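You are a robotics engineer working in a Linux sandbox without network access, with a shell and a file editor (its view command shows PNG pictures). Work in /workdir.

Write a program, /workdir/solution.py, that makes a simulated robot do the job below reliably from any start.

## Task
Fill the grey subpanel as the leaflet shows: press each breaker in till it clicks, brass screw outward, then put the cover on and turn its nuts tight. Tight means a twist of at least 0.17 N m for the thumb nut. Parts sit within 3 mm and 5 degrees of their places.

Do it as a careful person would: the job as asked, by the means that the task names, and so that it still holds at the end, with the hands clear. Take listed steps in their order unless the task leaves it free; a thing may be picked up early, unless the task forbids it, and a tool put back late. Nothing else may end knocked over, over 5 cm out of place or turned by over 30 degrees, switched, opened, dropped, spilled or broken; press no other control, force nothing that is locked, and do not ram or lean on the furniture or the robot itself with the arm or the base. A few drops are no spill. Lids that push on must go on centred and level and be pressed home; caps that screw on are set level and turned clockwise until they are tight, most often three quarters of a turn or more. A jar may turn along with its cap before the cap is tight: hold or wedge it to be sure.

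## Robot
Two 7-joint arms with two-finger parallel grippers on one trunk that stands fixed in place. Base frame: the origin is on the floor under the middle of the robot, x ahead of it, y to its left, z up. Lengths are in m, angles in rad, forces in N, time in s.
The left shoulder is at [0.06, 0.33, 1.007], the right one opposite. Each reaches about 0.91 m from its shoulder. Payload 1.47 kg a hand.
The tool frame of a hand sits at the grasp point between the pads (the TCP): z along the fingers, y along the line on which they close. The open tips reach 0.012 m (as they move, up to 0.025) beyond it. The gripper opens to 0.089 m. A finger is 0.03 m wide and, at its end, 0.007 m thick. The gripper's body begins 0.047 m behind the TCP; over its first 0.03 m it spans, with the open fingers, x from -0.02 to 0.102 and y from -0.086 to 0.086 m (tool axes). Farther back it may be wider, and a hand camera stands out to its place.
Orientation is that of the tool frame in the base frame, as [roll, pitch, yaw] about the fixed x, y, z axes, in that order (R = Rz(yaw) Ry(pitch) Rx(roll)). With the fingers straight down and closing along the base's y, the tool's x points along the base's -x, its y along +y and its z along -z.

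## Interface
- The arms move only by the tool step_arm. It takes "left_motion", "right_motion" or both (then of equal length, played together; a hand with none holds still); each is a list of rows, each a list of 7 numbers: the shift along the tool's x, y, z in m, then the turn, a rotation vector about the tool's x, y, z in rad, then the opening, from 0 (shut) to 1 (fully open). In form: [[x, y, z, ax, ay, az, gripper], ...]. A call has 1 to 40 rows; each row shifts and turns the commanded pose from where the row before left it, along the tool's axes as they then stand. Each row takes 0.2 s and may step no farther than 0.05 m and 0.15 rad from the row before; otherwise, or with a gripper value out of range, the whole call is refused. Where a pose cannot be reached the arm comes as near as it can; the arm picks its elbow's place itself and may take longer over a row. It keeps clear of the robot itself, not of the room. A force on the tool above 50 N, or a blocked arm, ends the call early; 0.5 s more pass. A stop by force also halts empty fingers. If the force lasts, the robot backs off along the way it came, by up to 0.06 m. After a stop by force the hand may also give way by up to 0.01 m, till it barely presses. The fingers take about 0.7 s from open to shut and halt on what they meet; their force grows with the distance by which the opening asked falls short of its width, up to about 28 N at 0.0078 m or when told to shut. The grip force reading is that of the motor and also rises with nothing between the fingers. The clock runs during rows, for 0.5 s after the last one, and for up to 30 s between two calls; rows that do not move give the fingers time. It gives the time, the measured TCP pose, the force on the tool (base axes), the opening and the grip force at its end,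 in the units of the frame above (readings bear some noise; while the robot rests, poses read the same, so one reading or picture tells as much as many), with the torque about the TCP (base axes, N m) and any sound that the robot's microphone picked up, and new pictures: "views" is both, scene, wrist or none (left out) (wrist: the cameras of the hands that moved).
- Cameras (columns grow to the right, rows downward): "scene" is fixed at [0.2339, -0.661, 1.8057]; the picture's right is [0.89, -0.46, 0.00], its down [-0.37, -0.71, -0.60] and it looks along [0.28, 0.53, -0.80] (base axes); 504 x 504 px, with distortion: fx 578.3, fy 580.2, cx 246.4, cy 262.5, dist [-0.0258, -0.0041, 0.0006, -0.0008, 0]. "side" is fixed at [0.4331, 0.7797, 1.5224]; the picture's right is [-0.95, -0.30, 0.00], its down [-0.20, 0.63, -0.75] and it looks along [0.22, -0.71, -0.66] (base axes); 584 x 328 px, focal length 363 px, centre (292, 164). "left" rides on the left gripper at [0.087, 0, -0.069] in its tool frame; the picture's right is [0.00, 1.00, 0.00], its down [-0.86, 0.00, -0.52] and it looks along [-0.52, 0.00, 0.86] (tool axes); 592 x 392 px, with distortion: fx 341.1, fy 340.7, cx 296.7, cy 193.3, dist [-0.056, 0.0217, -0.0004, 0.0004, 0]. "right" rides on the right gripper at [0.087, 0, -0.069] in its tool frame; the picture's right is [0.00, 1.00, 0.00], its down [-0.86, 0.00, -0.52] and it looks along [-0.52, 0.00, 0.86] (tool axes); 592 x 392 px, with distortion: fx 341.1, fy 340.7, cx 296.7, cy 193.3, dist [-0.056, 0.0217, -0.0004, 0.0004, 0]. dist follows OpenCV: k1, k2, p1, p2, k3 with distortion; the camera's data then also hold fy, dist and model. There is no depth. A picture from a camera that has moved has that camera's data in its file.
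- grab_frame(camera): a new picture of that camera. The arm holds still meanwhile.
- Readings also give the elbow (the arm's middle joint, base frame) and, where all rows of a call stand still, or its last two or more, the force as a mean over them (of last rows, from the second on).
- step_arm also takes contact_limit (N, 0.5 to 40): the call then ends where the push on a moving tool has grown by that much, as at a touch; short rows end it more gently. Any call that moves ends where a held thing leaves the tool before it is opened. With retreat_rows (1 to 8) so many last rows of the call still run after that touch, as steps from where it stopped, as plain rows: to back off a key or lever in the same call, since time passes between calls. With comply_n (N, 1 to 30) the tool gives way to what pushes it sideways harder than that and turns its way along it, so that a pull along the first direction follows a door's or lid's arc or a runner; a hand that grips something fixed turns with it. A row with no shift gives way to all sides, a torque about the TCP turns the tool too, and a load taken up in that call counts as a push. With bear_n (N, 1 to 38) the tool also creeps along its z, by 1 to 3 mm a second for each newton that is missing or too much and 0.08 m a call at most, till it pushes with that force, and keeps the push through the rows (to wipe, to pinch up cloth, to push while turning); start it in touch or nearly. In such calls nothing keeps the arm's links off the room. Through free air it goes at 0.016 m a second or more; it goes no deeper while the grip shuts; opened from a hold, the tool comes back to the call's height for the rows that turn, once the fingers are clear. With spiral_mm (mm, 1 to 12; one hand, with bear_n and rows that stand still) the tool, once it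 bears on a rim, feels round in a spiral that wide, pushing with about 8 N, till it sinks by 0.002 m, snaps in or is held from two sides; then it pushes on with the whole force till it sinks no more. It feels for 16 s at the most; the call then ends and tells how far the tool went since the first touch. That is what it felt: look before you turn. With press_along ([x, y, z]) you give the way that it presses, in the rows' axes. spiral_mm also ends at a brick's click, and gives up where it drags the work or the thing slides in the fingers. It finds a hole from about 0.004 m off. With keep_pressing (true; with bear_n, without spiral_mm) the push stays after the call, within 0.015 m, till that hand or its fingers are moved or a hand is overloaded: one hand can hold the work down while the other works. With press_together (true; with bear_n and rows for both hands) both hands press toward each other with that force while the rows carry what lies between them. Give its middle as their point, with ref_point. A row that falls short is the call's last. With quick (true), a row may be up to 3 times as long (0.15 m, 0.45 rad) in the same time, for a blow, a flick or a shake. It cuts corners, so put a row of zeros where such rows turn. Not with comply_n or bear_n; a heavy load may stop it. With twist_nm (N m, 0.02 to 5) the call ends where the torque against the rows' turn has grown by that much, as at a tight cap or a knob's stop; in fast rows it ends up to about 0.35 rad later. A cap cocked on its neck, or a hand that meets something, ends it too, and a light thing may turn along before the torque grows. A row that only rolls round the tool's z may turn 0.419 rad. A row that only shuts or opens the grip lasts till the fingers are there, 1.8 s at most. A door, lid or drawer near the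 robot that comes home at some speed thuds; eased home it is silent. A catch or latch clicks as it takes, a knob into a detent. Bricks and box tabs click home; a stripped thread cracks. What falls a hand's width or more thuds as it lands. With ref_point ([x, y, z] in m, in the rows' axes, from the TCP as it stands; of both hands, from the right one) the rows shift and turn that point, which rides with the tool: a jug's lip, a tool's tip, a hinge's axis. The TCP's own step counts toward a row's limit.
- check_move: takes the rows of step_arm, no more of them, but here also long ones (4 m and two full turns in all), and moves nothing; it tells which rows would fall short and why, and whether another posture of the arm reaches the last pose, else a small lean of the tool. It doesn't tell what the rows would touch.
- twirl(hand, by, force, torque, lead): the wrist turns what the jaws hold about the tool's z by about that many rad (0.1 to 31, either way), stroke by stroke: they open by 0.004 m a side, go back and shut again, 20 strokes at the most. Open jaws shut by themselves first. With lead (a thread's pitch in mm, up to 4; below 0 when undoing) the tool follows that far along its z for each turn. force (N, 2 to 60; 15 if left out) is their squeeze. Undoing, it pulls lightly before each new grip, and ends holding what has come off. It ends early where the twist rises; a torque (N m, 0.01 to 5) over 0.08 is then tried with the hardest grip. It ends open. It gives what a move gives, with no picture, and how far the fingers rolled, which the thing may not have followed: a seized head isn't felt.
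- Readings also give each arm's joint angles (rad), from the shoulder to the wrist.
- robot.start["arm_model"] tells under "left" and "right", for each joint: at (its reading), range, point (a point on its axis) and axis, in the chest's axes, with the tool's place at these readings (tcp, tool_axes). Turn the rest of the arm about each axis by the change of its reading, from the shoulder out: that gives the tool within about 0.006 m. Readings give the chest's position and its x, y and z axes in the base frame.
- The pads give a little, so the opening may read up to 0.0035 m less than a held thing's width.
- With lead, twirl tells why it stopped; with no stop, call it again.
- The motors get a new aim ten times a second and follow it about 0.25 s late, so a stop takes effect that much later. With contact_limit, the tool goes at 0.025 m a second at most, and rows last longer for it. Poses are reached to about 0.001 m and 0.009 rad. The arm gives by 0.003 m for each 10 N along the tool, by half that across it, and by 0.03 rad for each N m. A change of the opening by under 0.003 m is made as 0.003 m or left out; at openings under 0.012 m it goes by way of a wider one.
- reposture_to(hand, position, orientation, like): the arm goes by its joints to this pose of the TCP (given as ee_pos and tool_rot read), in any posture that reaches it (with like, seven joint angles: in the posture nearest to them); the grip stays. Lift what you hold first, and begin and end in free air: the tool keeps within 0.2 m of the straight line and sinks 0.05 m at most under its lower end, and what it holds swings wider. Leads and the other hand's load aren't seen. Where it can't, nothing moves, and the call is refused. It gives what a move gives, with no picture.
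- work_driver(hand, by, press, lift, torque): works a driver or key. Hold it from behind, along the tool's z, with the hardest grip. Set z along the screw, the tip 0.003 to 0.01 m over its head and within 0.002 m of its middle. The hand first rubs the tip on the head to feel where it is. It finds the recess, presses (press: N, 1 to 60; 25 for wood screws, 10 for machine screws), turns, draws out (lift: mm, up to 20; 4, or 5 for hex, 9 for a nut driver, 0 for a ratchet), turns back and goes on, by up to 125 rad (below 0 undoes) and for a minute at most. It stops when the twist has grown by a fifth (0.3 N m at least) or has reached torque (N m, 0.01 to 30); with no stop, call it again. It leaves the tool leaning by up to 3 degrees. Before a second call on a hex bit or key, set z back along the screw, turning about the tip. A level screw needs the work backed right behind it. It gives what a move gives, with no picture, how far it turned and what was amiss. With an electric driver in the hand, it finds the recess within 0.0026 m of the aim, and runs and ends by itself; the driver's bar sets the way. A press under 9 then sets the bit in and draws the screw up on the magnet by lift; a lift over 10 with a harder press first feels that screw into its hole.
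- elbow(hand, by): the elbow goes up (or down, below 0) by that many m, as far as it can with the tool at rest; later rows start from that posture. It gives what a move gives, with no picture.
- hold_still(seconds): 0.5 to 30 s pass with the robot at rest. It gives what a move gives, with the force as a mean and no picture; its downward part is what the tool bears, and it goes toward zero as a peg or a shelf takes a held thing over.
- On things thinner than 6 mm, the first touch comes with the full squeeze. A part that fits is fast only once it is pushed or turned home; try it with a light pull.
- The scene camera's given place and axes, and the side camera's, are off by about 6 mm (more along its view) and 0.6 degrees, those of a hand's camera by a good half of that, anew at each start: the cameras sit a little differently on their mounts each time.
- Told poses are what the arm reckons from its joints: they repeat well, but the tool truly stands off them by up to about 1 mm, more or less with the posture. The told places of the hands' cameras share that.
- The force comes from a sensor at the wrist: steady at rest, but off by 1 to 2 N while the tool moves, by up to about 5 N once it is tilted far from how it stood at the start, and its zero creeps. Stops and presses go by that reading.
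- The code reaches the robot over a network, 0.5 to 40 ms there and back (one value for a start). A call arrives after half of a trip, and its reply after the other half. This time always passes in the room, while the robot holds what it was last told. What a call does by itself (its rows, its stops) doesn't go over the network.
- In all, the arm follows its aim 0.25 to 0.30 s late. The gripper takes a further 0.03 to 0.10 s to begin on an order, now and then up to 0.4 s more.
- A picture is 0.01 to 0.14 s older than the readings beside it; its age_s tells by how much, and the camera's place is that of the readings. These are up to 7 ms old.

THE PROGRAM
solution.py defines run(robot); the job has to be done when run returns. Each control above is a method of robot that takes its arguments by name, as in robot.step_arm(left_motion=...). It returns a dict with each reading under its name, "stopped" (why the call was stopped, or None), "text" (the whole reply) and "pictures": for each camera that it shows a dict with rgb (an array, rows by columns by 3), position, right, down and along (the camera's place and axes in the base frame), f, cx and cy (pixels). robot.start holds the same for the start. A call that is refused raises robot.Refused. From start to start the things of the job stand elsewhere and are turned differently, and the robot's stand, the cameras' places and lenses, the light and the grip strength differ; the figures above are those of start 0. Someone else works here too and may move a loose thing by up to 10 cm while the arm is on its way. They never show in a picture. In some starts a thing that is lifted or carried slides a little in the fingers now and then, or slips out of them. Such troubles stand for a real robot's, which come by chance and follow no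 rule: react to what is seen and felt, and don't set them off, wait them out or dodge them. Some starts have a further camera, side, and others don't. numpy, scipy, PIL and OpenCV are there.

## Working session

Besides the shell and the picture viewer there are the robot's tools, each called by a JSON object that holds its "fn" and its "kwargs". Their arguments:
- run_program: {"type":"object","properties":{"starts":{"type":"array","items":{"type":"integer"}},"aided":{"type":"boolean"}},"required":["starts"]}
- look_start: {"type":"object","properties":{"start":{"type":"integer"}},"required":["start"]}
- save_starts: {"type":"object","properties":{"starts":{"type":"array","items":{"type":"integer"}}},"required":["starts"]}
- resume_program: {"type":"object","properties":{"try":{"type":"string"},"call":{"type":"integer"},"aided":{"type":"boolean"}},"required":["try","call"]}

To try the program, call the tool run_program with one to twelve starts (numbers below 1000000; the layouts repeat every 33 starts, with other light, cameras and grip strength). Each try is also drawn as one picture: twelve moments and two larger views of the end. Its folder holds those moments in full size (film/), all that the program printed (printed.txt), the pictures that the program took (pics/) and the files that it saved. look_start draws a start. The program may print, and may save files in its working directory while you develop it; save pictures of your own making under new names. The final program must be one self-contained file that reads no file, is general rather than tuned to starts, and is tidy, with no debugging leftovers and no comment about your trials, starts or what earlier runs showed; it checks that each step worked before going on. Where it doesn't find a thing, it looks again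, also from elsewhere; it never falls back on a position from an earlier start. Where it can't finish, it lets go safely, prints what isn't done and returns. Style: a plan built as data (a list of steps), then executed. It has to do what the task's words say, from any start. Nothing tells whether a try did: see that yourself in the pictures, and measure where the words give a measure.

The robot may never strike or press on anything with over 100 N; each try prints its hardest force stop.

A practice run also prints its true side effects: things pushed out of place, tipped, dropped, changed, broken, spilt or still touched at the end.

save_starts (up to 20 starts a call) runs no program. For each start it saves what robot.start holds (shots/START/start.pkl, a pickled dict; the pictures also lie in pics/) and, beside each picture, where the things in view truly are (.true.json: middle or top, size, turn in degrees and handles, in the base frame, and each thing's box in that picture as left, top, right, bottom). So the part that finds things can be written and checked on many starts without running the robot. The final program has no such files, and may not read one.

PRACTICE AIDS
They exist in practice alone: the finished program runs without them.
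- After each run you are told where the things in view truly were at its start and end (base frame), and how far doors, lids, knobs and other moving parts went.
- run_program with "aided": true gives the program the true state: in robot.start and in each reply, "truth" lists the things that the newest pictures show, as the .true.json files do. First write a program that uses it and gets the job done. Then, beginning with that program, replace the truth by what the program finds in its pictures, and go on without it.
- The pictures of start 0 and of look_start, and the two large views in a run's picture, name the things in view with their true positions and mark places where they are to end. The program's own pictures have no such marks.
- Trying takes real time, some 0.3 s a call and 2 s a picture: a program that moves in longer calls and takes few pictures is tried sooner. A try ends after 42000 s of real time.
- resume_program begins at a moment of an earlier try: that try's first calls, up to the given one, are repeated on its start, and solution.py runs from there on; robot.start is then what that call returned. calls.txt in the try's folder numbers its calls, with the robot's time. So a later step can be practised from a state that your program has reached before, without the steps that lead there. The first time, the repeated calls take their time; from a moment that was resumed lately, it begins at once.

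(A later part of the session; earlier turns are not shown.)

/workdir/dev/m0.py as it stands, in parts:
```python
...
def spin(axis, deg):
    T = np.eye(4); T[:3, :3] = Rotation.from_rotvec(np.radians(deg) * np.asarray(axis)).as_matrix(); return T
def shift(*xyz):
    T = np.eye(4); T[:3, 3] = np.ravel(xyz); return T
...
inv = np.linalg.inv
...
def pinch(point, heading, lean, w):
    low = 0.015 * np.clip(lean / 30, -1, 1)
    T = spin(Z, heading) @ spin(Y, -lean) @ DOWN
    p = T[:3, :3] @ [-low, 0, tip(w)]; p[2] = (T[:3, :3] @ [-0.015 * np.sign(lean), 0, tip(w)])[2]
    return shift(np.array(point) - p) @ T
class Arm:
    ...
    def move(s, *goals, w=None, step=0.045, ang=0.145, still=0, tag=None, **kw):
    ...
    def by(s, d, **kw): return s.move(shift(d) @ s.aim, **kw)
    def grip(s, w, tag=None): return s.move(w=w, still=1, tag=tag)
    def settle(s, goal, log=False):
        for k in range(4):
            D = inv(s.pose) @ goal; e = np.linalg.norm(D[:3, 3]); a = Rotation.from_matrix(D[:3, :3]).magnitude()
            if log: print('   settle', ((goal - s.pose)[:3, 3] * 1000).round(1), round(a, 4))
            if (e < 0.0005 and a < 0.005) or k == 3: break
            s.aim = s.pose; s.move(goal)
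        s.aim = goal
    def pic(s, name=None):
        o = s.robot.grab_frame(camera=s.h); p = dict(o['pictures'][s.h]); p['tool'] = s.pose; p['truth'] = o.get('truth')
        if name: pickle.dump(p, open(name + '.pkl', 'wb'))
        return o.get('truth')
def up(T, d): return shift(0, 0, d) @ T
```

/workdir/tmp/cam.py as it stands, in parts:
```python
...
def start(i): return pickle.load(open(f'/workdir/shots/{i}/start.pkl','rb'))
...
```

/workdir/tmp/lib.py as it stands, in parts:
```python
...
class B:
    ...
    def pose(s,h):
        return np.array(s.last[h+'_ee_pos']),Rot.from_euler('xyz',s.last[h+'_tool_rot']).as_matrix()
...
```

{"fn": "run_program", "kwargs": {"starts": [101,102,103,104], "aided": true}}

```text
start 101: the program ran to its end; ended at 264 s after 268 calls; force stops 0; side effects: none; picture: runs/016_start101/film.png
truly, at the start (base frame, m): main breaker middle [0.595, 0.274, 0.776], turned -102.0 degrees; red breaker middle [0.818, -0.293, 0.775], turned -84.0 degrees; red breaker middle [0.804, -0.44, 0.775], turned -87.0 degrees; blue breaker middle [0.746, -0.205, 0.775], turned -78.0 degrees; white breaker middle [0.694, -0.413, 0.775], turned -67.0 degrees; blue breaker middle [0.713, -0.303, 0.775], turned -95.0 degrees; blue breaker middle [0.563, -0.308, 0.775], turned -111.0 degrees; blue breaker middle [0.592, -0.428, 0.775], turned -92.0 degrees; red breaker middle [0.597, -0.203, 0.775], turned -78.0 degrees; double breaker middle [0.578, 0.166, 0.776], turned -85.0 degrees; white breaker middle [0.572, -0.374, 0.775], turned -87.0 degrees; red breaker middle [0.595, -0.255, 0.775], turned -90.0 degrees; double breaker middle [0.594, 0.369, 0.776], turned -113.0 degrees; panel cover middle [0.77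, 0.302, 0.767], turned -90.0 degrees; thumb nut middle [0.566, 0.09, 0.747], turned -100.0 degrees; thumb nut middle [0.532, -0.011, 0.747], turned -90.0 degrees
truly, at the end (base frame, m): main breaker middle [0.595, 0.274, 0.776], turned -102.0 degrees; red breaker middle [0.818, -0.293, 0.775], turned -84.0 degrees; red breaker middle [0.804, -0.44, 0.775], turned -87.0 degrees; blue breaker middle [0.746, -0.205, 0.775], turned -78.0 degrees; white breaker middle [0.695, -0.414, 0.776], turned -67.0 degrees; blue breaker middle [0.713, -0.303, 0.775], turned -95.0 degrees; blue breaker middle [0.563, -0.307, 0.776], turned -111.0 degrees; blue breaker middle [0.593, -0.428, 0.776], turned -93.0 degrees; red breaker middle [0.598, -0.204, 0.776], turned -78.0 degrees; double breaker middle [0.578, 0.166, 0.776], turned -85.0 degrees; white breaker middle [0.572, -0.373, 0.776], turned -87.0 degrees; red breaker middle [0.596, -0.254, 0.776], turned -90.0 degrees; double breaker middle [0.594, 0.369, 0.776], turned -113.0 degrees; panel cover middle [0.77, 0.302, 0.767], turned -90.0 degrees; thumb nut middle [0.566, 0.09, 0.747], turned -100.0 degrees; thumb nut middle [0.532, -0.011, 0.747], turned -90.0 degrees

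start 102: the program ran to its end; ended at 240 s after 253 calls; force stops 0; side effects: none; picture: runs/016_start102/film.png
truly, at the start (base frame, m): main breaker middle [0.586, 0.297, 0.776], turned -93.0 degrees; red breaker middle [0.702, -0.308, 0.775], turned -83.0 degrees; red breaker middle [0.829, -0.363, 0.775], turned -114.0 degrees; blue breaker middle [0.737, -0.194, 0.775], turned -102.0 degrees; white breaker middle [0.733, -0.407, 0.775], turned -59.0 degrees; blue breaker middle [0.714, -0.252, 0.775], turned -75.0 degrees; blue breaker middle [0.569, -0.305, 0.775], turned -93.0 degrees; blue breaker middle [0.619, -0.415, 0.775], turned -97.0 degrees; red breaker middle [0.564, -0.187, 0.775], turned -96.0 degrees; double breaker middle [0.582, 0.196, 0.776], turned -81.0 degrees; white breaker middle [0.562, -0.353, 0.775], turned -88.0 degrees; red breaker middle [0.619, -0.245, 0.775], turned -99.0 degrees; double breaker middle [0.586, 0.396, 0.776], turned -83.0 degrees; panel cover middle [0.77, 0.302, 0.767], turned -90.0 degrees; thumb nut middle [0.561, 0.071, 0.747], turned -114.0 degrees; thumb nut middle [0.549, 0.008, 0.747], turned -107.0 degrees
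truly, at the end (base frame, m): main breaker middle [0.586, 0.297, 0.776], turned -93.0 degrees; red breaker middle [0.702, -0.308, 0.775], turned -83.0 degrees; red breaker middle [0.829, -0.363, 0.775], turned -114.0 degrees; blue breaker middle [0.737, -0.194, 0.775], turned -102.0 degrees; white breaker middle [0.733, -0.407, 0.775], turned -59.0 degrees; blue breaker middle [0.714, -0.252, 0.775], turned -75.0 degrees; blue breaker middle [0.565, -0.286, 0.776], turned -103.0 degrees; blue breaker middle [0.62, -0.415, 0.776], turned -97.0 degrees; red breaker middle [0.565, -0.187, 0.776], turned -96.0 degrees; double breaker middle [0.582, 0.196, 0.776], turned -81.0 degrees; white breaker middle [0.563, -0.352, 0.776], turned -88.0 degrees; red breaker middle [0.618, -0.244, 0.776], turned -100.0 degrees; double breaker middle [0.586, 0.396, 0.776], turned -83.0 degrees; panel cover middle [0.77, 0.302, 0.767], turned -90.0 degrees; thumb nut middle [0.561, 0.071, 0.747], turned -114.0 degrees; thumb nut middle [0.549, 0.008, 0.747], turned -107.0 degrees

start 103: the program ran to its end; ended at 227 s after 241 calls; force stops 0; side effects: none; picture: runs/016_start103/film.png
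truly, at the start (base frame, m): main breaker middle [0.606, 0.3, 0.776], turned -92.0 degrees; red breaker middle [0.734, -0.304, 0.775], turned -87.0 degrees; red breaker middle [0.711, -0.419, 0.775], turned -106.0 degrees; blue breaker middle [0.812, -0.229, 0.775], turned -70.0 degrees; white breaker middle [0.723, -0.352, 0.775], turned -84.0 degrees; blue breaker middle [0.708, -0.224, 0.775], turned -89.0 degrees; blue breaker middle [0.611, -0.32, 0.775], turned -82.0 degrees; blue breaker middle [0.601, -0.41, 0.775], turned -91.0 degrees; red breaker middle [0.6, -0.207, 0.775], turned -78.0 degrees; double breaker middle [0.58, 0.194, 0.776], turned -99.0 degrees; white breaker middle [0.595, -0.365, 0.775], turned -90.0 degrees; red breaker middle [0.564, -0.259, 0.775], turned -92.0 degrees; double breaker middle [0.568, 0.379, 0.776], turned -103.0 degrees; panel cover middle [0.77, 0.302, 0.767], turned -90.0 degrees; thumb nut middle [0.559, 0.074, 0.747], turned -123.0 degrees; thumb nut middle [0.554, 0.003, 0.747], turned -74.0 degrees
truly, at the end (base frame, m): main breaker middle [0.606, 0.3, 0.776], turned -92.0 degrees; red breaker middle [0.734, -0.304, 0.775], turned -87.0 degrees; red breaker middle [0.711, -0.419, 0.775], turned -106.0 degrees; blue breaker middle [0.812, -0.229, 0.775], turned -70.0 degrees; white breaker middle [0.723, -0.352, 0.775], turned -84.0 degrees; blue breaker middle [0.708, -0.224, 0.775], turned -89.0 degrees; blue breaker middle [0.611, -0.315, 0.776], turned -82.0 degrees; blue breaker middle [0.603, -0.409, 0.776], turned -91.0 degrees; red breaker middle [0.602, -0.206, 0.776], turned -78.0 degrees; double breaker middle [0.58, 0.194, 0.776], turned -99.0 degrees; white breaker middle [0.596, -0.365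, 0.776], turned -90.0 degrees; red breaker middle [0.564, -0.258, 0.776], turned -92.0 degrees; double breaker middle [0.568, 0.379, 0.776], turned -103.0 degrees; panel cover middle [0.77, 0.302, 0.767], turned -90.0 degrees; thumb nut middle [0.559, 0.074, 0.747], turned -123.0 degrees; thumb nut middle [0.554, 0.003, 0.747], turned -74.0 degrees

start 104: the program ran to its end; ended at 238 s after 246 calls; force stops 0; side effects: none; picture: runs/016_start104/film.png
truly, at the start (base frame, m): main breaker middle [0.574, 0.269, 0.776], turned -91.0 degrees; red breaker middle [0.762, -0.315, 0.775], turned -106.0 degrees; red breaker middle [0.745, -0.419, 0.775], turned -72.0 degrees; blue breaker middle [0.806, -0.184, 0.775], turned -68.0 degrees; white breaker middle [0.705, -0.365, 0.775], turned -90.0 degrees; blue breaker middle [0.693, -0.213, 0.775], turned -82.0 degrees; blue breaker middle [0.587, -0.302, 0.775], turned -89.0 degrees; blue breaker middle [0.554, -0.43, 0.775], turned -90.0 degrees; red breaker middle [0.564, -0.203, 0.775], turned -95.0 degrees; double breaker middle [0.565, 0.195, 0.776], turned -89.0 degrees; white breaker middle [0.588, -0.365, 0.775], turned -68.0 degrees; red breaker middle [0.595, -0.255, 0.775], turned -90.0 degrees; double breaker middle [0.602, 0.344, 0.776], turned -77.0 degrees; panel cover middle [0.77, 0.302, 0.767], turned -90.0 degrees; thumb nut middle [0.549, 0.06, 0.747], turned -68.0 degrees; thumb nut middle [0.543, 0.007, 0.747], turned -78.0 degrees
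truly, at the end (base frame, m): main breaker middle [0.574, 0.269, 0.776], turned -91.0 degrees; red breaker middle [0.762, -0.315, 0.775], turned -106.0 degrees; red breaker middle [0.745, -0.419, 0.775], turned -72.0 degrees; blue breaker middle [0.806, -0.184, 0.775], turned -68.0 degrees; white breaker middle [0.705, -0.365, 0.775], turned -90.0 degrees; blue breaker middle [0.689, -0.222, 0.776], turned -82.0 degrees; blue breaker middle [0.588, -0.302, 0.776], turned -89.0 degrees; blue breaker middle [0.554, -0.429, 0.776], turned -90.0 degrees; red breaker middle [0.563, -0.199, 0.776], turned -90.0 degrees; double breaker middle [0.565, 0.195, 0.776], turned -89.0 degrees; white breaker middle [0.591, -0.365, 0.776], turned -68.0 degrees; red breaker middle [0.597, -0.246, 0.776], turned -127.0 degrees; double breaker middle [0.602, 0.344, 0.776], turned -77.0 degrees; panel cover middle [0.77, 0.302, 0.767], turned -90.0 degrees; thumb nut middle [0.549, 0.06, 0.747], turned -68.0 degrees; thumb nut middle [0.543, 0.007, 0.747], turned -78.0 degrees
```

```bash
cd /workdir/runs; for d in 016_*; do echo == $d; grep -c JOB $d/log.txt; grep -E "JOB|SLID|LOST|MOVED|SKIP|held thing" $d/log.txt | cut -c1-150 | grep -B1 -E "SLID|LOST|MOVED|SKIP|held thing"; done
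```

```text
== 016_start101
12
== 016_start102
12
JOB 7 blue breaker [0.569, -0.304, 0.776] -93.0
STOP 158.6 [ 0.566  -0.3047  0.8412] F [0.1 0.3 0. ] M [-0.05, 0.02, -0.01] w 0.0 22.2 q4 2.244 stopped in row 1 (right hand): the held thing left the
   l2 True 158.6 [ -3.5  18.1 -41.8] -103.0 0 0.0 22.2 [0.1 0.3 0. ] SLID
LOST {'name': 'blue breaker', 'centre': [0.565, -0.286, 0.776], 'size': [0.025, 0.076, 0.071], 'yaw': -103.0, 'tilt': 0, 'foot_top_z': [0.74, 0.811]}
== 016_start103
12
JOB 2 red breaker [0.6, -0.207, 0.775] -78.0
   c2 True 56.6 [ 0.  -0.  -6.4] -78.0 1 0.0247 28.0 [ 0.  -0.1 -1.3] SLID
   back True 58.8 [ 0.2 -0.3 -6.5] -78.0 1 0.0247 28.2 [ 0.   0.1 -1.2] SLID
   down True 60.6 [ 1.1 -0.5 -6.6] -78.0 1 0.0247 28.2 [-0.1  0.1 -1.2] SLID
--
JOB 4 blue breaker [0.611, -0.32, 0.775] -82.0
   down True 98.8 [ -1.1   2.7 -29.4] -82.0 2 0.0243 19.8 [ 0.1  0.1 -0.6] SLID
--
JOB 10 red breaker [0.564, -0.258, 0.776] -92.0
   c2 True 200.4 [-0.4  0.2 -4.6] -92.0 1 0.0247 27.5 [ 0.  -0.1 -1.1] SLID
   back True 202.6 [ 0.4  0.8 -4.2] -92.0 1 0.0247 28.3 [-0.1 -0.2 -1.1] SLID
   down True 204.4 [-0.  -0.1 -3.9] -92.0 1 0.0247 27.2 [ 0.  -0.2 -1.2] SLID
== 016_start104
12
JOB 0 blue breaker [0.554, -0.43, 0.775] -90.0
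   back True 19.3 [ 0.1  0.2 -3.1] -90.0 1 0.0249 27.5 [ 0.1  0.4 -1.4] SLID
   down True 20.3 [ 0.1 -0.  -2.8] -90.0 1 0.0249 27.3 [ 0.   0.5 -1.2] SLID
--
JOB 5 blue breaker [0.693, -0.213, 0.775] -82.0
   back True 121.5 [-0.6 -0.9 -4.7] -82.0 2 0.0249 27.6 [ 0.7  0.3 -1. ] SLID
   down True 123.5 [-0.8 -0.1 -4.4] -82.0 2 0.0249 28.3 [ 0.2  0.7 -1.1] SLID
--
JOB 10 red breaker [0.595, -0.254, 0.776] -90.0
STOP 214.8 [ 0.5921 -0.2536  0.8415] F [0.9 0.4 0.1] M [-0.05, 0.16, -0.01] w 0.0 21.8 q4 2.107 stopped in row 1 (right hand): the held thing left the
   l2 True 214.8 [  1.7   7.9 -41.2] -127.0 0 0.0 21.8 [0.9 0.4 0.1] SLID
LOST {'name': 'red breaker', 'centre': [0.597, -0.246, 0.776], 'size': [0.025, 0.076, 0.071], 'yaw': -127.0, 'tilt': 0, 'foot_top_z': [0.74, 0.811]}
```

```bash
cd /workdir && cat > dev/e12.py <<'EOF'
def run(robot):
    import sys; sys.stdout=open('log.txt','w',buffering=1)
    seed=int(os.getcwd().split('start')[-1]); rng=np.random.default_rng(seed)
    A={h:Arm(robot,h) for h in('left','right')}
    truth=list(robot.start['truth'])
    cov=[t for t in truth if 'cover' in t['name']]
    P=shift(0.7148,-0.0202,0.74)
    def frame(t): return shift(t['centre'][0],t['centre'][1],0.74)@spin(Z,t['yaw']-90)
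    def near(T,name,c): return min([u for u in T if u['name']==name],key=lambda u:np.linalg.norm(np.subtract(u['centre'],c)),default=None)
    jobs=[('left','main',-1,1.5,15),('left','double',1,3.5,25),('left','double',1,7.5,35),('right','red',1,2,30),('right','red',1,6,20),('right','red',-1,3,25),('right','red',-1,4,25),('right','blue',1,1,33),('right','blue',-1,5,25),('right','blue',-1,7,25),('right','blue',-1,8,25),('right','white',1,5,20),('right','white',-1,6,25)]
    last=None
    for n,(h,name,row,k,lean) in enumerate(jobs):
        a=A[h]
        if last and last!=h: A[last].move(pinch((0.45,0.42,1.0),0,0,0.04))
        last=h
        c=[t for t in truth if t['name'].startswith(name)]
        if not c: continue
        t=min(c,key=lambda t:t['centre'][0])
        if row>0 and t['centre'][0]+0.247*np.sin(np.radians(lean))>0.765: print('TOOFAR',t); continue
        truth.remove(t); W=0.05 if h=='left' else 0.025
        if row<0 and t['centre'][0]>0.8: lean=33
        G=pinch((-0.006 if row>0 else 0.0,0,0.0642-0.024),0 if row>0 else 180,lean,W)
        B=frame(t); print('JOB',n,h,t['name'],t['centre'],t['yaw'],row,k,lean)
        a.move(up(B@G,0.10),w=W+0.009); a.move(up(B@G,0.04)); print('   q',a.q,a.o[h+'_elbow'],np.abs(a.pose-a.aim).max().round(4))
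        a.pic('pre%d'%n); t2=near(a.o['truth'],t['name'],t['centre'])
        if np.abs(a.pose-a.aim).max()>0.02: print('UNREACHED'); a.aim=a.pose; a.by(Z*0.05); continue
        a.settle(up(B@G,0.04))
        if a.move(B@G,step=0.01,contact_limit=8)['stopped']: print('BLOCKED'); a.by(Z*0.08); continue
        a.grip(0,tag='grip'); Gm=inv(B)@a.pose
        a.by(Z*0.03,step=0.008)
        if a.width<0.02: print('LOST'); a.by(Z*0.06); continue
        a.by(Z*0.07)
        S_=P@shift(row*0.0393,(4.5-k)*0.0254,0.0113)@spin(Z,0 if row>0 else 180)
        a.move(up(S_@G,0.09),tag='carried'); T=a.pic('held%d'%n); c=a.pose@inv(Gm)@[0,0,0.0355,1]
        t3=near(T,t['name'],c[:3]); d=t3['centre']-c[:3]; print('   in hand',(d*1000).round(1),t3['yaw'],t3['tilt'])
        if a.width<0.02: print('LOST'); continue
        off=np.array([rng.choice([-2.2,-1.5,-0.8,0,0.8,1.5,2.2])*0.001*row,0])
        goal=shift(*off,0)@S_@Gm
        a.move(up(goal,0.072)); a.settle(up(goal,0.072)); a.pic('hover%d'%n)
        a.move(up(goal,0.028),step=0.01,contact_limit=6)
        if not a.o['stopped']: a.settle(up(goal,0.028)); a.move(up(goal,-0.006),step=0.005,contact_limit=4)
        c=S_@[0,0,0.0355,1]; t4=near(a.o['truth'],t['name'],c[:3]); pre=((a.pose@inv(Gm)@[0,0,0,1])-S_[:,3])[:3]*1000*[row,1,1]
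        a.grip(W+0.006); t5=near(a.o['truth'],t['name'],c[:3])
        print('   DROP off',off[0]*1000*row,'actual',pre.round(1),'truth',((t4['centre']-c[:3])*1000*[row,1,1]).round(1),t4['tilt'],'->',((t5['centre']-c[:3])*1000*[row,1,1]).round(1),t5['tilt'],a.o.get('heard'))
        g=S_@pinch((0.0,0,0.0642),0 if row>0 else 180,lean,0) if row<0 else S_@pinch((-0.006,0,0.0642),0,lean,0)
        a.by(Z*0.05); a.pic('post%d'%n); t5=near(a.o['truth'],t['name'],c[:3])
        if t5['tilt']>3 or t5['centre'][2]>0.789: print('   NOTSEATED',t5); a.by(Z*0.04); continue
        a.move(up(g,0.012),w=0,still=1); f0=a.force
        a.move(up(g,-0.01),step=0.004,contact_limit=3); p0=a.pose[:3,3]; rad=(p0-a.shoulder)*[1,1,0]; rad/=np.linalg.norm(rad); start=a.aim; ff=[0.0,0.15,0.3][n%3]
        for j in range(12):
            f=a.force-f0; o=a.by(-Z*0.005-rad*0.005*ff+f*[1,1,0]*0.0002*(j>0))
            print('      push',ff,((a.pose[:3,3]-p0)*1000).round(1),(a.force-f0).round(1),((a.aim-start)[:3,3]*1000).round(1),o.get('heard') or '')
            if o.get('heard') or a.force[2]-f0[2]>40 or o['stopped']: break
        print('   PUSHED',j,o.get('heard'),(a.force-f0).round(1))
        a.move(up(g,0.01),up(g,0.06),tag='   clear')
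    sys.stdout=sys.__stdout__
EOF
cat dev/m0.py dev/e12.py > solution.py
```

```text
(no output)
```

{"fn": "run_program", "kwargs": {"starts": [105,106,107,108], "aided": true}}

```text
start 105: the program ran to its end; ended at 440 s after 368 calls; force stops 0; side effects: none; picture: runs/017_start105/film.png
truly, at the start (base frame, m): main breaker middle [0.584, 0.29, 0.776], turned -84.0 degrees; red breaker middle [0.8, -0.336, 0.775], turned -70.0 degrees; red breaker middle [0.738, -0.423, 0.775], turned -79.0 degrees; blue breaker middle [0.743, -0.187, 0.775], turned -90.0 degrees; white breaker middle [0.705, -0.341, 0.775], turned -119.0 degrees; blue breaker middle [0.714, -0.236, 0.775], turned -97.0 degrees; blue breaker middle [0.592, -0.303, 0.775], turned -90.0 degrees; blue breaker middle [0.627, -0.436, 0.775], turned -90.0 degrees; red breaker middle [0.573, -0.181, 0.775], turned -112.0 degrees; double breaker middle [0.573, 0.197, 0.776], turned -121.0 degrees; white breaker middle [0.586, -0.384, 0.775], turned -89.0 degrees; red breaker middle [0.602, -0.251, 0.775], turned -97.0 degrees; double breaker middle [0.585, 0.407, 0.776], turned -77.0 degrees; panel cover middle [0.77, 0.302, 0.767], turned -90.0 degrees; thumb nut middle [0.532, 0.122, 0.747], turned -86.0 degrees; thumb nut middle [0.534, 0.046, 0.747], turned -87.0 degrees
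truly, at the end (base frame, m): main breaker middle [0.671, 0.056, 0.793], turned -89.0 degrees; red breaker middle [0.675, -0.008, 0.786], turned -90.0 degrees; red breaker middle [0.676, 0.018, 0.786], turned -90.0 degrees; blue breaker middle [0.671, -0.11, 0.799], turned -91.0 degrees; white breaker middle [0.675, -0.058, 0.786], turned -89.0 degrees; blue breaker middle [0.671, -0.084, 0.799], turned -90.0 degrees; blue breaker middle [0.755, 0.069, 0.786], turned 90.0 degrees; blue breaker middle [0.675, -0.033, 0.786], turned -89.0 degrees; red breaker middle [0.753, 0.043, 0.79], turned 90.0 degrees; double breaker middle [0.755, 0.005, 0.786], turned 90.0 degrees; white breaker middle [0.754, -0.033, 0.786], turned 90.0 degrees; red breaker middle [0.754, -0.058, 0.786], turned 90.0 degrees; double breaker middle [0.753, -0.096, 0.79], turned 90.0 degrees; panel cover middle [0.77, 0.302, 0.767], turned -90.0 degrees; thumb nut middle [0.532, 0.122, 0.747], turned -86.0 degrees; thumb nut middle [0.534, 0.046, 0.747], turned -87.0 degrees

start 106: the program ran to its end; ended at 427 s after 364 calls; force stops 0; side effects: none; picture: runs/017_start106/film.png
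truly, at the start (base frame, m): main breaker middle [0.603, 0.29, 0.776], turned -97.0 degrees; red breaker middle [0.713, -0.314, 0.775], turned -82.0 degrees; red breaker middle [0.757, -0.432, 0.775], turned -78.0 degrees; blue breaker middle [0.717, -0.192, 0.775], turned -89.0 degrees; white breaker middle [0.755, -0.366, 0.775], turned -85.0 degrees; blue breaker middle [0.757, -0.262, 0.775], turned -95.0 degrees; blue breaker middle [0.611, -0.302, 0.775], turned -81.0 degrees; blue breaker middle [0.657, -0.466, 0.775], turned -92.0 degrees; red breaker middle [0.596, -0.194, 0.775], turned -92.0 degrees; double breaker middle [0.581, 0.211, 0.776], turned -103.0 degrees; white breaker middle [0.607, -0.404, 0.775], turned -98.0 degrees; red breaker middle [0.61, -0.238, 0.775], turned -95.0 degrees; double breaker middle [0.58, 0.401, 0.776], turned -91.0 degrees; panel cover middle [0.77, 0.302, 0.767], turned -90.0 degrees; thumb nut middle [0.562, 0.064, 0.747], turned -69.0 degrees; thumb nut middle [0.536, -0.004, 0.747], turned -95.0 degrees
truly, at the end (base frame, m): main breaker middle [0.676, 0.056, 0.786], turned -90.0 degrees; red breaker middle [0.675, 0.018, 0.799], turned -90.0 degrees; red breaker middle [0.675, -0.008, 0.786], turned -90.0 degrees; blue breaker middle [0.676, -0.084, 0.791], turned -90.0 degrees; white breaker middle [0.672, -0.058, 0.791], turned -90.0 degrees; blue breaker middle [0.674, -0.109, 0.791], turned -90.0 degrees; blue breaker middle [0.755, 0.069, 0.786], turned 90.0 degrees; blue breaker middle [0.675, -0.033, 0.786], turned -90.0 degrees; red breaker middle [0.754, 0.043, 0.787], turned 90.0 degrees; double breaker middle [0.754, -0.097, 0.786], turned 90.0 degrees; white breaker middle [0.754, -0.033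, 0.786], turned 90.0 degrees; red breaker middle [0.754, -0.058, 0.786], turned 90.0 degrees; double breaker middle [0.755, 0.005, 0.791], turned 90.0 degrees; panel cover middle [0.77, 0.302, 0.767], turned -90.0 degrees; thumb nut middle [0.562, 0.064, 0.747], turned -69.0 degrees; thumb nut middle [0.536, -0.004, 0.747], turned -95.0 degrees

start 107: the program ran to its end; ended at 382 s after 320 calls; force stops 0; side effects: none; picture: runs/017_start107/film.png
truly, at the start (base frame, m): main breaker middle [0.556, 0.285, 0.776], turned -91.0 degrees; red breaker middle [0.828, -0.227, 0.775], turned -57.0 degrees; red breaker middle [0.837, -0.324, 0.775], turned -119.0 degrees; blue breaker middle [0.718, -0.198, 0.775], turned -102.0 degrees; white breaker middle [0.729, -0.32, 0.775], turned -95.0 degrees; blue breaker middle [0.73, -0.263, 0.775], turned -95.0 degrees; blue breaker middle [0.586, -0.312, 0.775], turned -96.0 degrees; blue breaker middle [0.647, -0.464, 0.775], turned -83.0 degrees; red breaker middle [0.623, -0.197, 0.775], turned -73.0 degrees; double breaker middle [0.571, 0.18, 0.776], turned -79.0 degrees; white breaker middle [0.698, -0.418, 0.775], turned -90.0 degrees; red breaker middle [0.637, -0.254, 0.775], turned -93.0 degrees; double breaker middle [0.587, 0.401, 0.776], turned -52.0 degrees; panel cover middle [0.77, 0.302, 0.767], turned -90.0 degrees; thumb nut middle [0.553, 0.117, 0.747], turned -92.0 degrees; thumb nut middle [0.566, 0.004, 0.747], turned -106.0 degrees
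truly, at the end (base frame, m): main breaker middle [0.675, 0.056, 0.786], turned -90.0 degrees; red breaker middle [0.675, 0.018, 0.786], turned -90.0 degrees; red breaker middle [0.643, -0.007, 0.802], turned -88.0 degrees; blue breaker middle [0.675, -0.084, 0.786], turned -90.0 degrees; white breaker middle [0.729, -0.32, 0.775], turned -95.0 degrees; blue breaker middle [0.675, -0.109, 0.786], turned -90.0 degrees; blue breaker middle [0.784, 0.052, 0.814], turned 33.0 degrees; blue breaker middle [0.676, -0.033, 0.786], turned -90.0 degrees; red breaker middle [0.757, -0.058, 0.793], turned 90.0 degrees; double breaker middle [0.755, 0.005, 0.786], turned 90.0 degrees; white breaker middle [0.675, -0.058, 0.786], turned -90.0 degrees; red breaker middle [0.753, 0.076, 0.792], turned -179.0 degrees; double breaker middle [0.764, -0.097, 0.791], turned 90.0 degrees; panel cover middle [0.77, 0.302, 0.767], turned -90.0 degrees; thumb nut middle [0.553, 0.117, 0.747], turned -92.0 degrees; thumb nut middle [0.566, 0.004, 0.747], turned -106.0 degrees

start 108: the program ran to its end; ended at 445 s after 375 calls; force stops 1, the hardest at 62 N; side effects: none; picture: runs/017_start108/film.png
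truly, at the start (base frame, m): main breaker middle [0.569, 0.283, 0.776], turned -70.0 degrees; red breaker middle [0.814, -0.258, 0.775], turned -64.0 degrees; red breaker middle [0.782, -0.425, 0.775], turned -98.0 degrees; blue breaker middle [0.709, -0.198, 0.775], turned -78.0 degrees; white breaker middle [0.729, -0.322, 0.775], turned -82.0 degrees; blue breaker middle [0.7, -0.266, 0.775], turned -83.0 degrees; blue breaker middle [0.579, -0.306, 0.775], turned -80.0 degrees; blue breaker middle [0.655, -0.452, 0.775], turned -117.0 degrees; red breaker middle [0.577, -0.195, 0.775], turned -90.0 degrees; double breaker middle [0.58, 0.183, 0.776], turned -86.0 degrees; white breaker middle [0.595, -0.388, 0.775], turned -87.0 degrees; red breaker middle [0.583, -0.257, 0.775], turned -94.0 degrees; double breaker middle [0.581, 0.405, 0.776], turned -86.0 degrees; panel cover middle [0.77, 0.302, 0.767], turned -90.0 degrees; thumb nut middle [0.543, 0.084, 0.747], turned -91.0 degrees; thumb nut middle [0.549, 0.016, 0.747], turned -82.0 degrees
truly, at the end (base frame, m): main breaker middle [0.676, 0.056, 0.786], turned -90.0 degrees; red breaker middle [0.675, -0.008, 0.786], turned -90.0 degrees; red breaker middle [0.674, 0.018, 0.791], turned -90.0 degrees; blue breaker middle [0.674, -0.109, 0.791], turned -89.0 degrees; white breaker middle [0.675, -0.058, 0.786], turned -90.0 degrees; blue breaker middle [0.675, -0.084, 0.786], turned -90.0 degrees; blue breaker middle [0.755, 0.069, 0.786], turned 90.0 degrees; blue breaker middle [0.676, -0.033, 0.791], turned -90.0 degrees; red breaker middle [0.754, 0.043, 0.791], turned 90.0 degrees; double breaker middle [0.755, 0.005, 0.786], turned 90.0 degrees; white breaker middle [0.757, -0.033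, 0.793], turned 90.0 degrees; red breaker middle [0.754, -0.058, 0.786], turned 90.0 degrees; double breaker middle [0.754, -0.097, 0.786], turned 90.0 degrees; panel cover middle [0.77, 0.302, 0.767], turned -90.0 degrees; thumb nut middle [0.543, 0.084, 0.747], turned -91.0 degrees; thumb nut middle [0.549, 0.016, 0.747], turned -82.0 degrees
```

```bash
cd /workdir/runs; for d in 017_*; do echo == $d; grep -E "JOB|   q |DROP|LOST|NOTSE|PUSHED|UNRE|BLOCK|TOOFAR" $d/log.txt | python3 -c "
import sys,re
out=''
for l in sys.stdin:
    l=re.sub(r'\s+',' ',l.strip())
    if l.startswith('JOB'): p=l.split(); out+='\n'+p[1]+' '+p[3]+' '+' '.join(p[-3:])+':'
    elif l.startswith('q '): out+=' q7'+l.split(']')[0].split(',')[-1]+' e'+l.split()[-1]
    elif l.startswith('DROP'): out+=l[4:]
    elif l.startswith('PUSHED'): out+=' >'+l[6:]
    else: out+=' '+l[:6]
print(out)
"; done
```

```text
== 017_start105

0 main -1 1.5 15: q7 0.122 e0.0019 off -1.5 actual [-2. -1.1 11.4] truth [-2.5 0. 11.2] 0 -> [3.5 0. 6.2] 13 None NOTSEA
1 double 1 3.5 25: q7 2.639 e0.006 off 0.8 actual [ 0.7 -0.1 8.7] truth [1.9 0.8 9.2] 0 -> [-0.1 -0.2 0.2] 0 None > 5 snap [-6.6 3.4 27.3]
2 double 1 7.5 35: q7 -2.972 e0.0056 off 2.2 actual [ 2.8 -0.1 10.5] truth [ 3.9 0.4 10.2] 0 -> [-1.1 0.4 3.2] 11 None NOTSEA
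3 red 1 2 30: q7 -2.435 e0.0031 off 2.2 actual [ 2.7 1.2 22.6] truth [ 3.9 1.7 22.2] 1 -> [-0.1 -0.3 4.2] 11 None NOTSEA
4 red 1 6 20: q7 -2.733 e0.0034 off 0.8 actual [-0.1 0.4 25.9] truth [ 0.9 1.3 26.2] 0 -> [0.9 0.3 0.2] 2 None > 5 snap [-7.5 -2.5 27.8]
5 red -1 3 25: q7 -0.518 e0.0022 off -2.2 actual [-2.8 0.1 31.9] truth [-2.5 1.1 32.2] 0 -> [-0.5 0.1 0.2] 1 None > 3 snap [ 3.5 0.3 17.8]
6 red -1 4 25: q7 -0.457 e0.0054 off 0.8 actual [-0.1 -0.3 22.6] truth [-0.5 0.5 22.2] 0 -> [-0.5 -0.5 0.2] 0 None > 4 snap [-8.8 -6.1 27.6]
7 blue 1 1 33: q7 -2.936 e0.0042 off 0.0 actual [ 1. 0.8 27. ] truth [ 1.9 0.3 27.2] 1 -> [ 0.9 -0.7 0.2] 0 None > 3 snap [-2.5 -2.5 17.7]
8 blue -1 5 25: q7 -0.471 e0.0036 off 0.0 actual [-1.1 -0.4 23. ] truth [-0.5 0.9 23.2] 0 -> [-0.5 -0.1 0.2] 0 None > 5 snap [-0.3 -0.9 29.9]
9 blue -1 7 25: q7 0.476 e0.0086 off -0.8 actual [-2.2 -0.3 34.6] truth [-1.5 -0.3 34.2] 0 -> [ 4.5 -0.3 12.2] 32 None NOTSEA
10 blue -1 8 25: q7 0.365 e0.0033 off -1.5 actual [-2.7 -0.3 34.9] truth [ 5.5 25.1 12.2] 33 -> [ 5.5 0.1 12.2] 32 None NOTSEA
11 white 1 5 20: q7 2.852 e0.0037 off -1.5 actual [-1.5 -0. 22. ] truth [-0.1 0.9 22.2] 1 -> [ 0.9 -0.1 0.2] 0 None > 4 snap [ 0.8 -0.2 21.1]
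12 white -1 6 25: q7 0.77 e0.002 off 0.8 actual [-1. 0.1 34.6] truth [-0.5 0.3 35.2] 0 -> [-0.5 0.3 0.2] 0 None > 3 snap [-8.3 -3.9 22.5]
== 017_start106

0 main -1 1.5 15: q7 -0.197 e0.0022 off 0.0 actual [ 0.4 -0.1 -0.1] truth [-0.5 0. 0.2] 0 -> [-0.5 0. 0.2] 0 None > 2 snap [-8.1 3.5 17.3]
1 double 1 3.5 25: q7 2.717 e0.0015 off 2.2 actual [ 3.5 -0.2 10.3] truth [ 3.9 -0.2 10.2] 1 -> [-1.1 -0.2 3.2] 11 None NOTSEA
2 double 1 7.5 35: q7 2.941 e0.0086 off 0.0 actual [0.5 0.7 6.2] truth [0.9 0.4 6.2] 0 -> [0.9 0.4 0.2] 0 None > 5 snap [ 3.6 -0.7 23.3]
3 red 1 2 30: q7 -2.761 e0.0031 off -2.2 actual [-1.9 0.1 27.2] truth [-2.1 0.7 27.2] 0 -> [ 4.9 -0.3 6.2] 13 None NOTSEA
4 red 1 6 20: q7 -2.777 e0.0037 off -1.5 actual [-1.2 0.7 23.3] truth [-2.1 1.3 23.2] 0 -> [ 0.9 -0.7 0.2] 0 None > 5 snap [-7.9 -3.7 29.2]
5 red -1 3 25: q7 -0.232 e0.0067 off -2.2 actual [-3.8 0.7 34.5] truth [-3.5 1.1 34.2] 1 -> [ 2.5 0.1 12.2] 33 None NOTSEA
6 red -1 4 25: q7 -0.569 e0.0091 off 1.5 actual [ 1.6 -0.3 43.4] truth [ 2.5 25.5 12.2] 33 -> [ 0.5 -6.5 1.2] 13 None > 2 snap [-4.5 -3.1 15.7]
7 blue 1 1 33: q7 2.887 e0.0051 off 0.0 actual [ 1.1 2. 31.2] truth [ 0.9 3.3 31.2] 0 -> [-0.1 0.3 0.2] 0 None > 4 snap [-3.3 -3.2 22.6]
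8 blue -1 5 25: q7 -0.442 e0.0044 off -1.5 actual [-1.8 0.1 24.1] truth [-1.5 -0.1 24.2] 0 -> [-0.5 -0.1 0.2] 0 None > 3 snap [ 1.4 -0.1 19.7]
9 blue -1 7 25: q7 0.358 e0.0022 off 2.2 actual [ 2.7 0.3 10.3] truth [ 3.5 0.7 10.2] 1 -> [ 0.5 -0.3 4.2] 11 None NOTSEA
10 blue -1 8 25: q7 0.304 e0.0022 off -1.5 actual [-1. -0.2 29.7] truth [-0.5 26.1 4.2] 11 -> [1.5 0.1 4.2] 11 None NOTSEA
11 white 1 5 20: q7 -3.0 e0.0081 off -2.2 actual [-2.5 -0.1 26.2] truth [-2.1 -0.1 26.2] 1 -> [ 0.9 -0.1 0.2] 0 None > 5 snap [ 2. 0.6 24.4]
12 white -1 6 25: q7 -0.253 e0.0074 off -2.2 actual [-2.4 -0.2 29.2] truth [-2.5 0.3 29.2] 0 -> [3.5 0.3 4.2] 12 None NOTSEA
== 017_start107

0 main -1 1.5 15: q7 0.103 e0.0037 off -2.2 actual [-2. 1. 9.8] truth [-1.5 1. 10.2] 0 -> [-0.5 0. 0.2] 0 None > 3 snap [-9.1 4.5 24.1]
1 double 1 3.5 25: q7 -2.571 e0.0033 off 0.8 actual [ 0.5 -0.4 8.8] truth [ 1.9 -0.2 9.2] 0 -> [-0.1 -0.2 0.2] 0 None > 6 snap [-4.5 2.6 30.6]
2 double 1 7.5 35: q7 -2.578 e0.0059 off 2.2 actual [ 2.6 -0.5 10.5] truth [ 2.9 0.4 10.2] 0 -> [-0.1 0.4 4.2] 11 None NOTSEA
3 red 1 2 30: q7 3.07 e0.0123 LOST
4 red 1 6 20: q7 -2.688 e0.003 off 0.0 actual [-0.5 0.1 75.5] truth [-5.1 0.3 7.2] 17 -> [-5.1 0.3 7.2] 17 None NOTSEA
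5 red -1 3 33: q7 -0.398 e0.0052 off 1.5 actual [ 0.5 -0.1 23.8] truth [ 1.5 1.1 24.2] 1 -> [-0.5 0.1 0.2] 0 None > 4 snap [ 2.8 -0.7 23. ]
6 red -1 4 33: q7 0.899 e0.0027 off 0.0 actual [ 1.5 0.8 60.9] truth [ 0.5 25.5 -0.8] 0 -> [ 0.5 25.5 -0.8] 0 None > 8 None [-0.3 1.3 -6.7]
7 blue 1 1 33: q7 -2.789 e0.0055 off -0.8 actual [ 0.7 0.8 66.4] truth [ 0.9 1.3 66.2] 1 -> [ 29.9 -16.7 27.2] 62 None NOTSEA
8 blue -1 5 25: q7 -0.616 e0.0085 off 1.5 actual [-0.2 0.8 39.9] truth [ 0.5 0.9 40.2] 0 -> [0.5 0.9 0.2] 1 None > 3 snap [ 5.7 1.1 17.3]
9 blue -1 7 25: q7 0.705 e0.003 off 0.0 actual [-0.3 0. -0. ] truth [-0.5 0.7 0.2] 0 -> [-0.5 -0.3 0.2] 0 None > 3 snap [-7.8 -3.8 23.1]
10 blue -1 8 25: q7 0.367 e0.0033 off 0.0 actual [-0.3 0.2 23.4] truth [-0.5 1.1 23.2] 1 -> [0.5 0.1 0.2] 0 None > 2 snap [-2.3 -2.3 16.2] TOOFAR
12 white -1 6 25: q7 -0.222 e0.0012 off -0.8 actual [-1.1 0.1 24.2] truth [-1.5 0.3 24.2] 1 -> [0.5 0.3 0.2] 0 None > 2 snap [-5.1 -3.3 16.8]
== 017_start108

0 main -1 1.5 15: q7 0.564 e0.0029 off -2.2 actual [-2.4 0.9 11.5] truth [-2.5 0. 11.2] 0 -> [-0.5 0. 0.2] 0 None > 2 snap [-7.4 3.4 18. ]
1 double 1 3.5 25: q7 -2.747 e0.0015 off 1.5 actual [1. 0.3 0.4] truth [ 0.9 -0.2 0.2] 0 -> [ 0.9 -0.2 0.2] 0 None > 4 snap [-3.5 2.3 23. ]
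2 double 1 7.5 35: q7 2.826 e0.0059 off 2.2 actual [ 2.4 -0.3 10.4] truth [ 1.9 0.4 10.2] 0 -> [-0.1 -0.6 0.2] 0 None > 6 snap [-0.3 -0.1 0.8]
3 red 1 2 30: q7 -2.756 e0.0014 off 0.8 actual [ 1.8 1.7 24.3] truth [ 1.9 -0.3 23.2] 0 -> [-0.1 -0.3 4.2] 11 None NOTSEA
4 red 1 6 20: q7 -2.803 e0.0054 off -1.5 actual [-1.5 -0.1 23.5] truth [-1.1 -0.7 23.2] 0 -> [0.9 0.3 0.2] 0 None > 5 snap [-7.9 -3.5 28.2]
5 red -1 3 25: q7 -0.044 e0.0079 off -2.2 actual [-1.7 0.7 24.7] truth [-1.5 0.1 25.2] 1 -> [2.5 0.1 4.2] 11 None NOTSEA
6 red -1 4 33: q7 -0.536 e0.0045 off -2.2 actual [-1.7 -0.1 28.5] truth [ 2.5 25.5 4.2] 11 -> [0.5 0.5 0.2] 1 None > 6 snap [-11.1 -6.2 39.8]
7 blue 1 1 33: q7 2.805 e0.0042 off -0.8 actual [-0.9 1.1 29.3] truth [-1.1 -0.7 28.2] 0 -> [-0.1 0.3 0.2] 0 None > 4 snap [-3.2 -2.6 22.4]
8 blue -1 5 25: q7 0.33 e0.0036 off 2.2 actual [ 3.1 -0.5 25.3] truth [ 3.5 -1.1 25.2] 0 -> [-1.5 -0.1 4.2] 11 None NOTSEA
9 blue -1 7 25: q7 -0.101 e0.0067 off -1.5 actual [-0.7 0.6 -0.1] truth [-0.5 -0.3 0.2] 0 -> [-0.5 -0.3 0.2] 0 None > 2 snap [-7.9 -3.3 18.8]
10 blue -1 8 25: q7 -0.03 e0.0051 off 1.5 actual [ 1.3 0.8 24.9] truth [ 0.5 25.1 -0.8] 0 -> [1.5 0.1 4.2] 11 None NOTSEA
11 white 1 5 20: q7 2.786 e0.0053 off -2.2 actual [-1.1 0.5 34.4] truth [-1.1 -0.1 34.2] 0 -> [ 2.9 -0.1 6.2] 14 None NOTSEA
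12 white -1 6 25: q7 -0.22 e0.004 off -2.2 actual [-2.7 0.7 30. ] truth [-2.5 -0.7 30.2] 0 -> [0.5 0.3 0.2] 0 None > 7 snap [-0.6 0.1 1.6]
```

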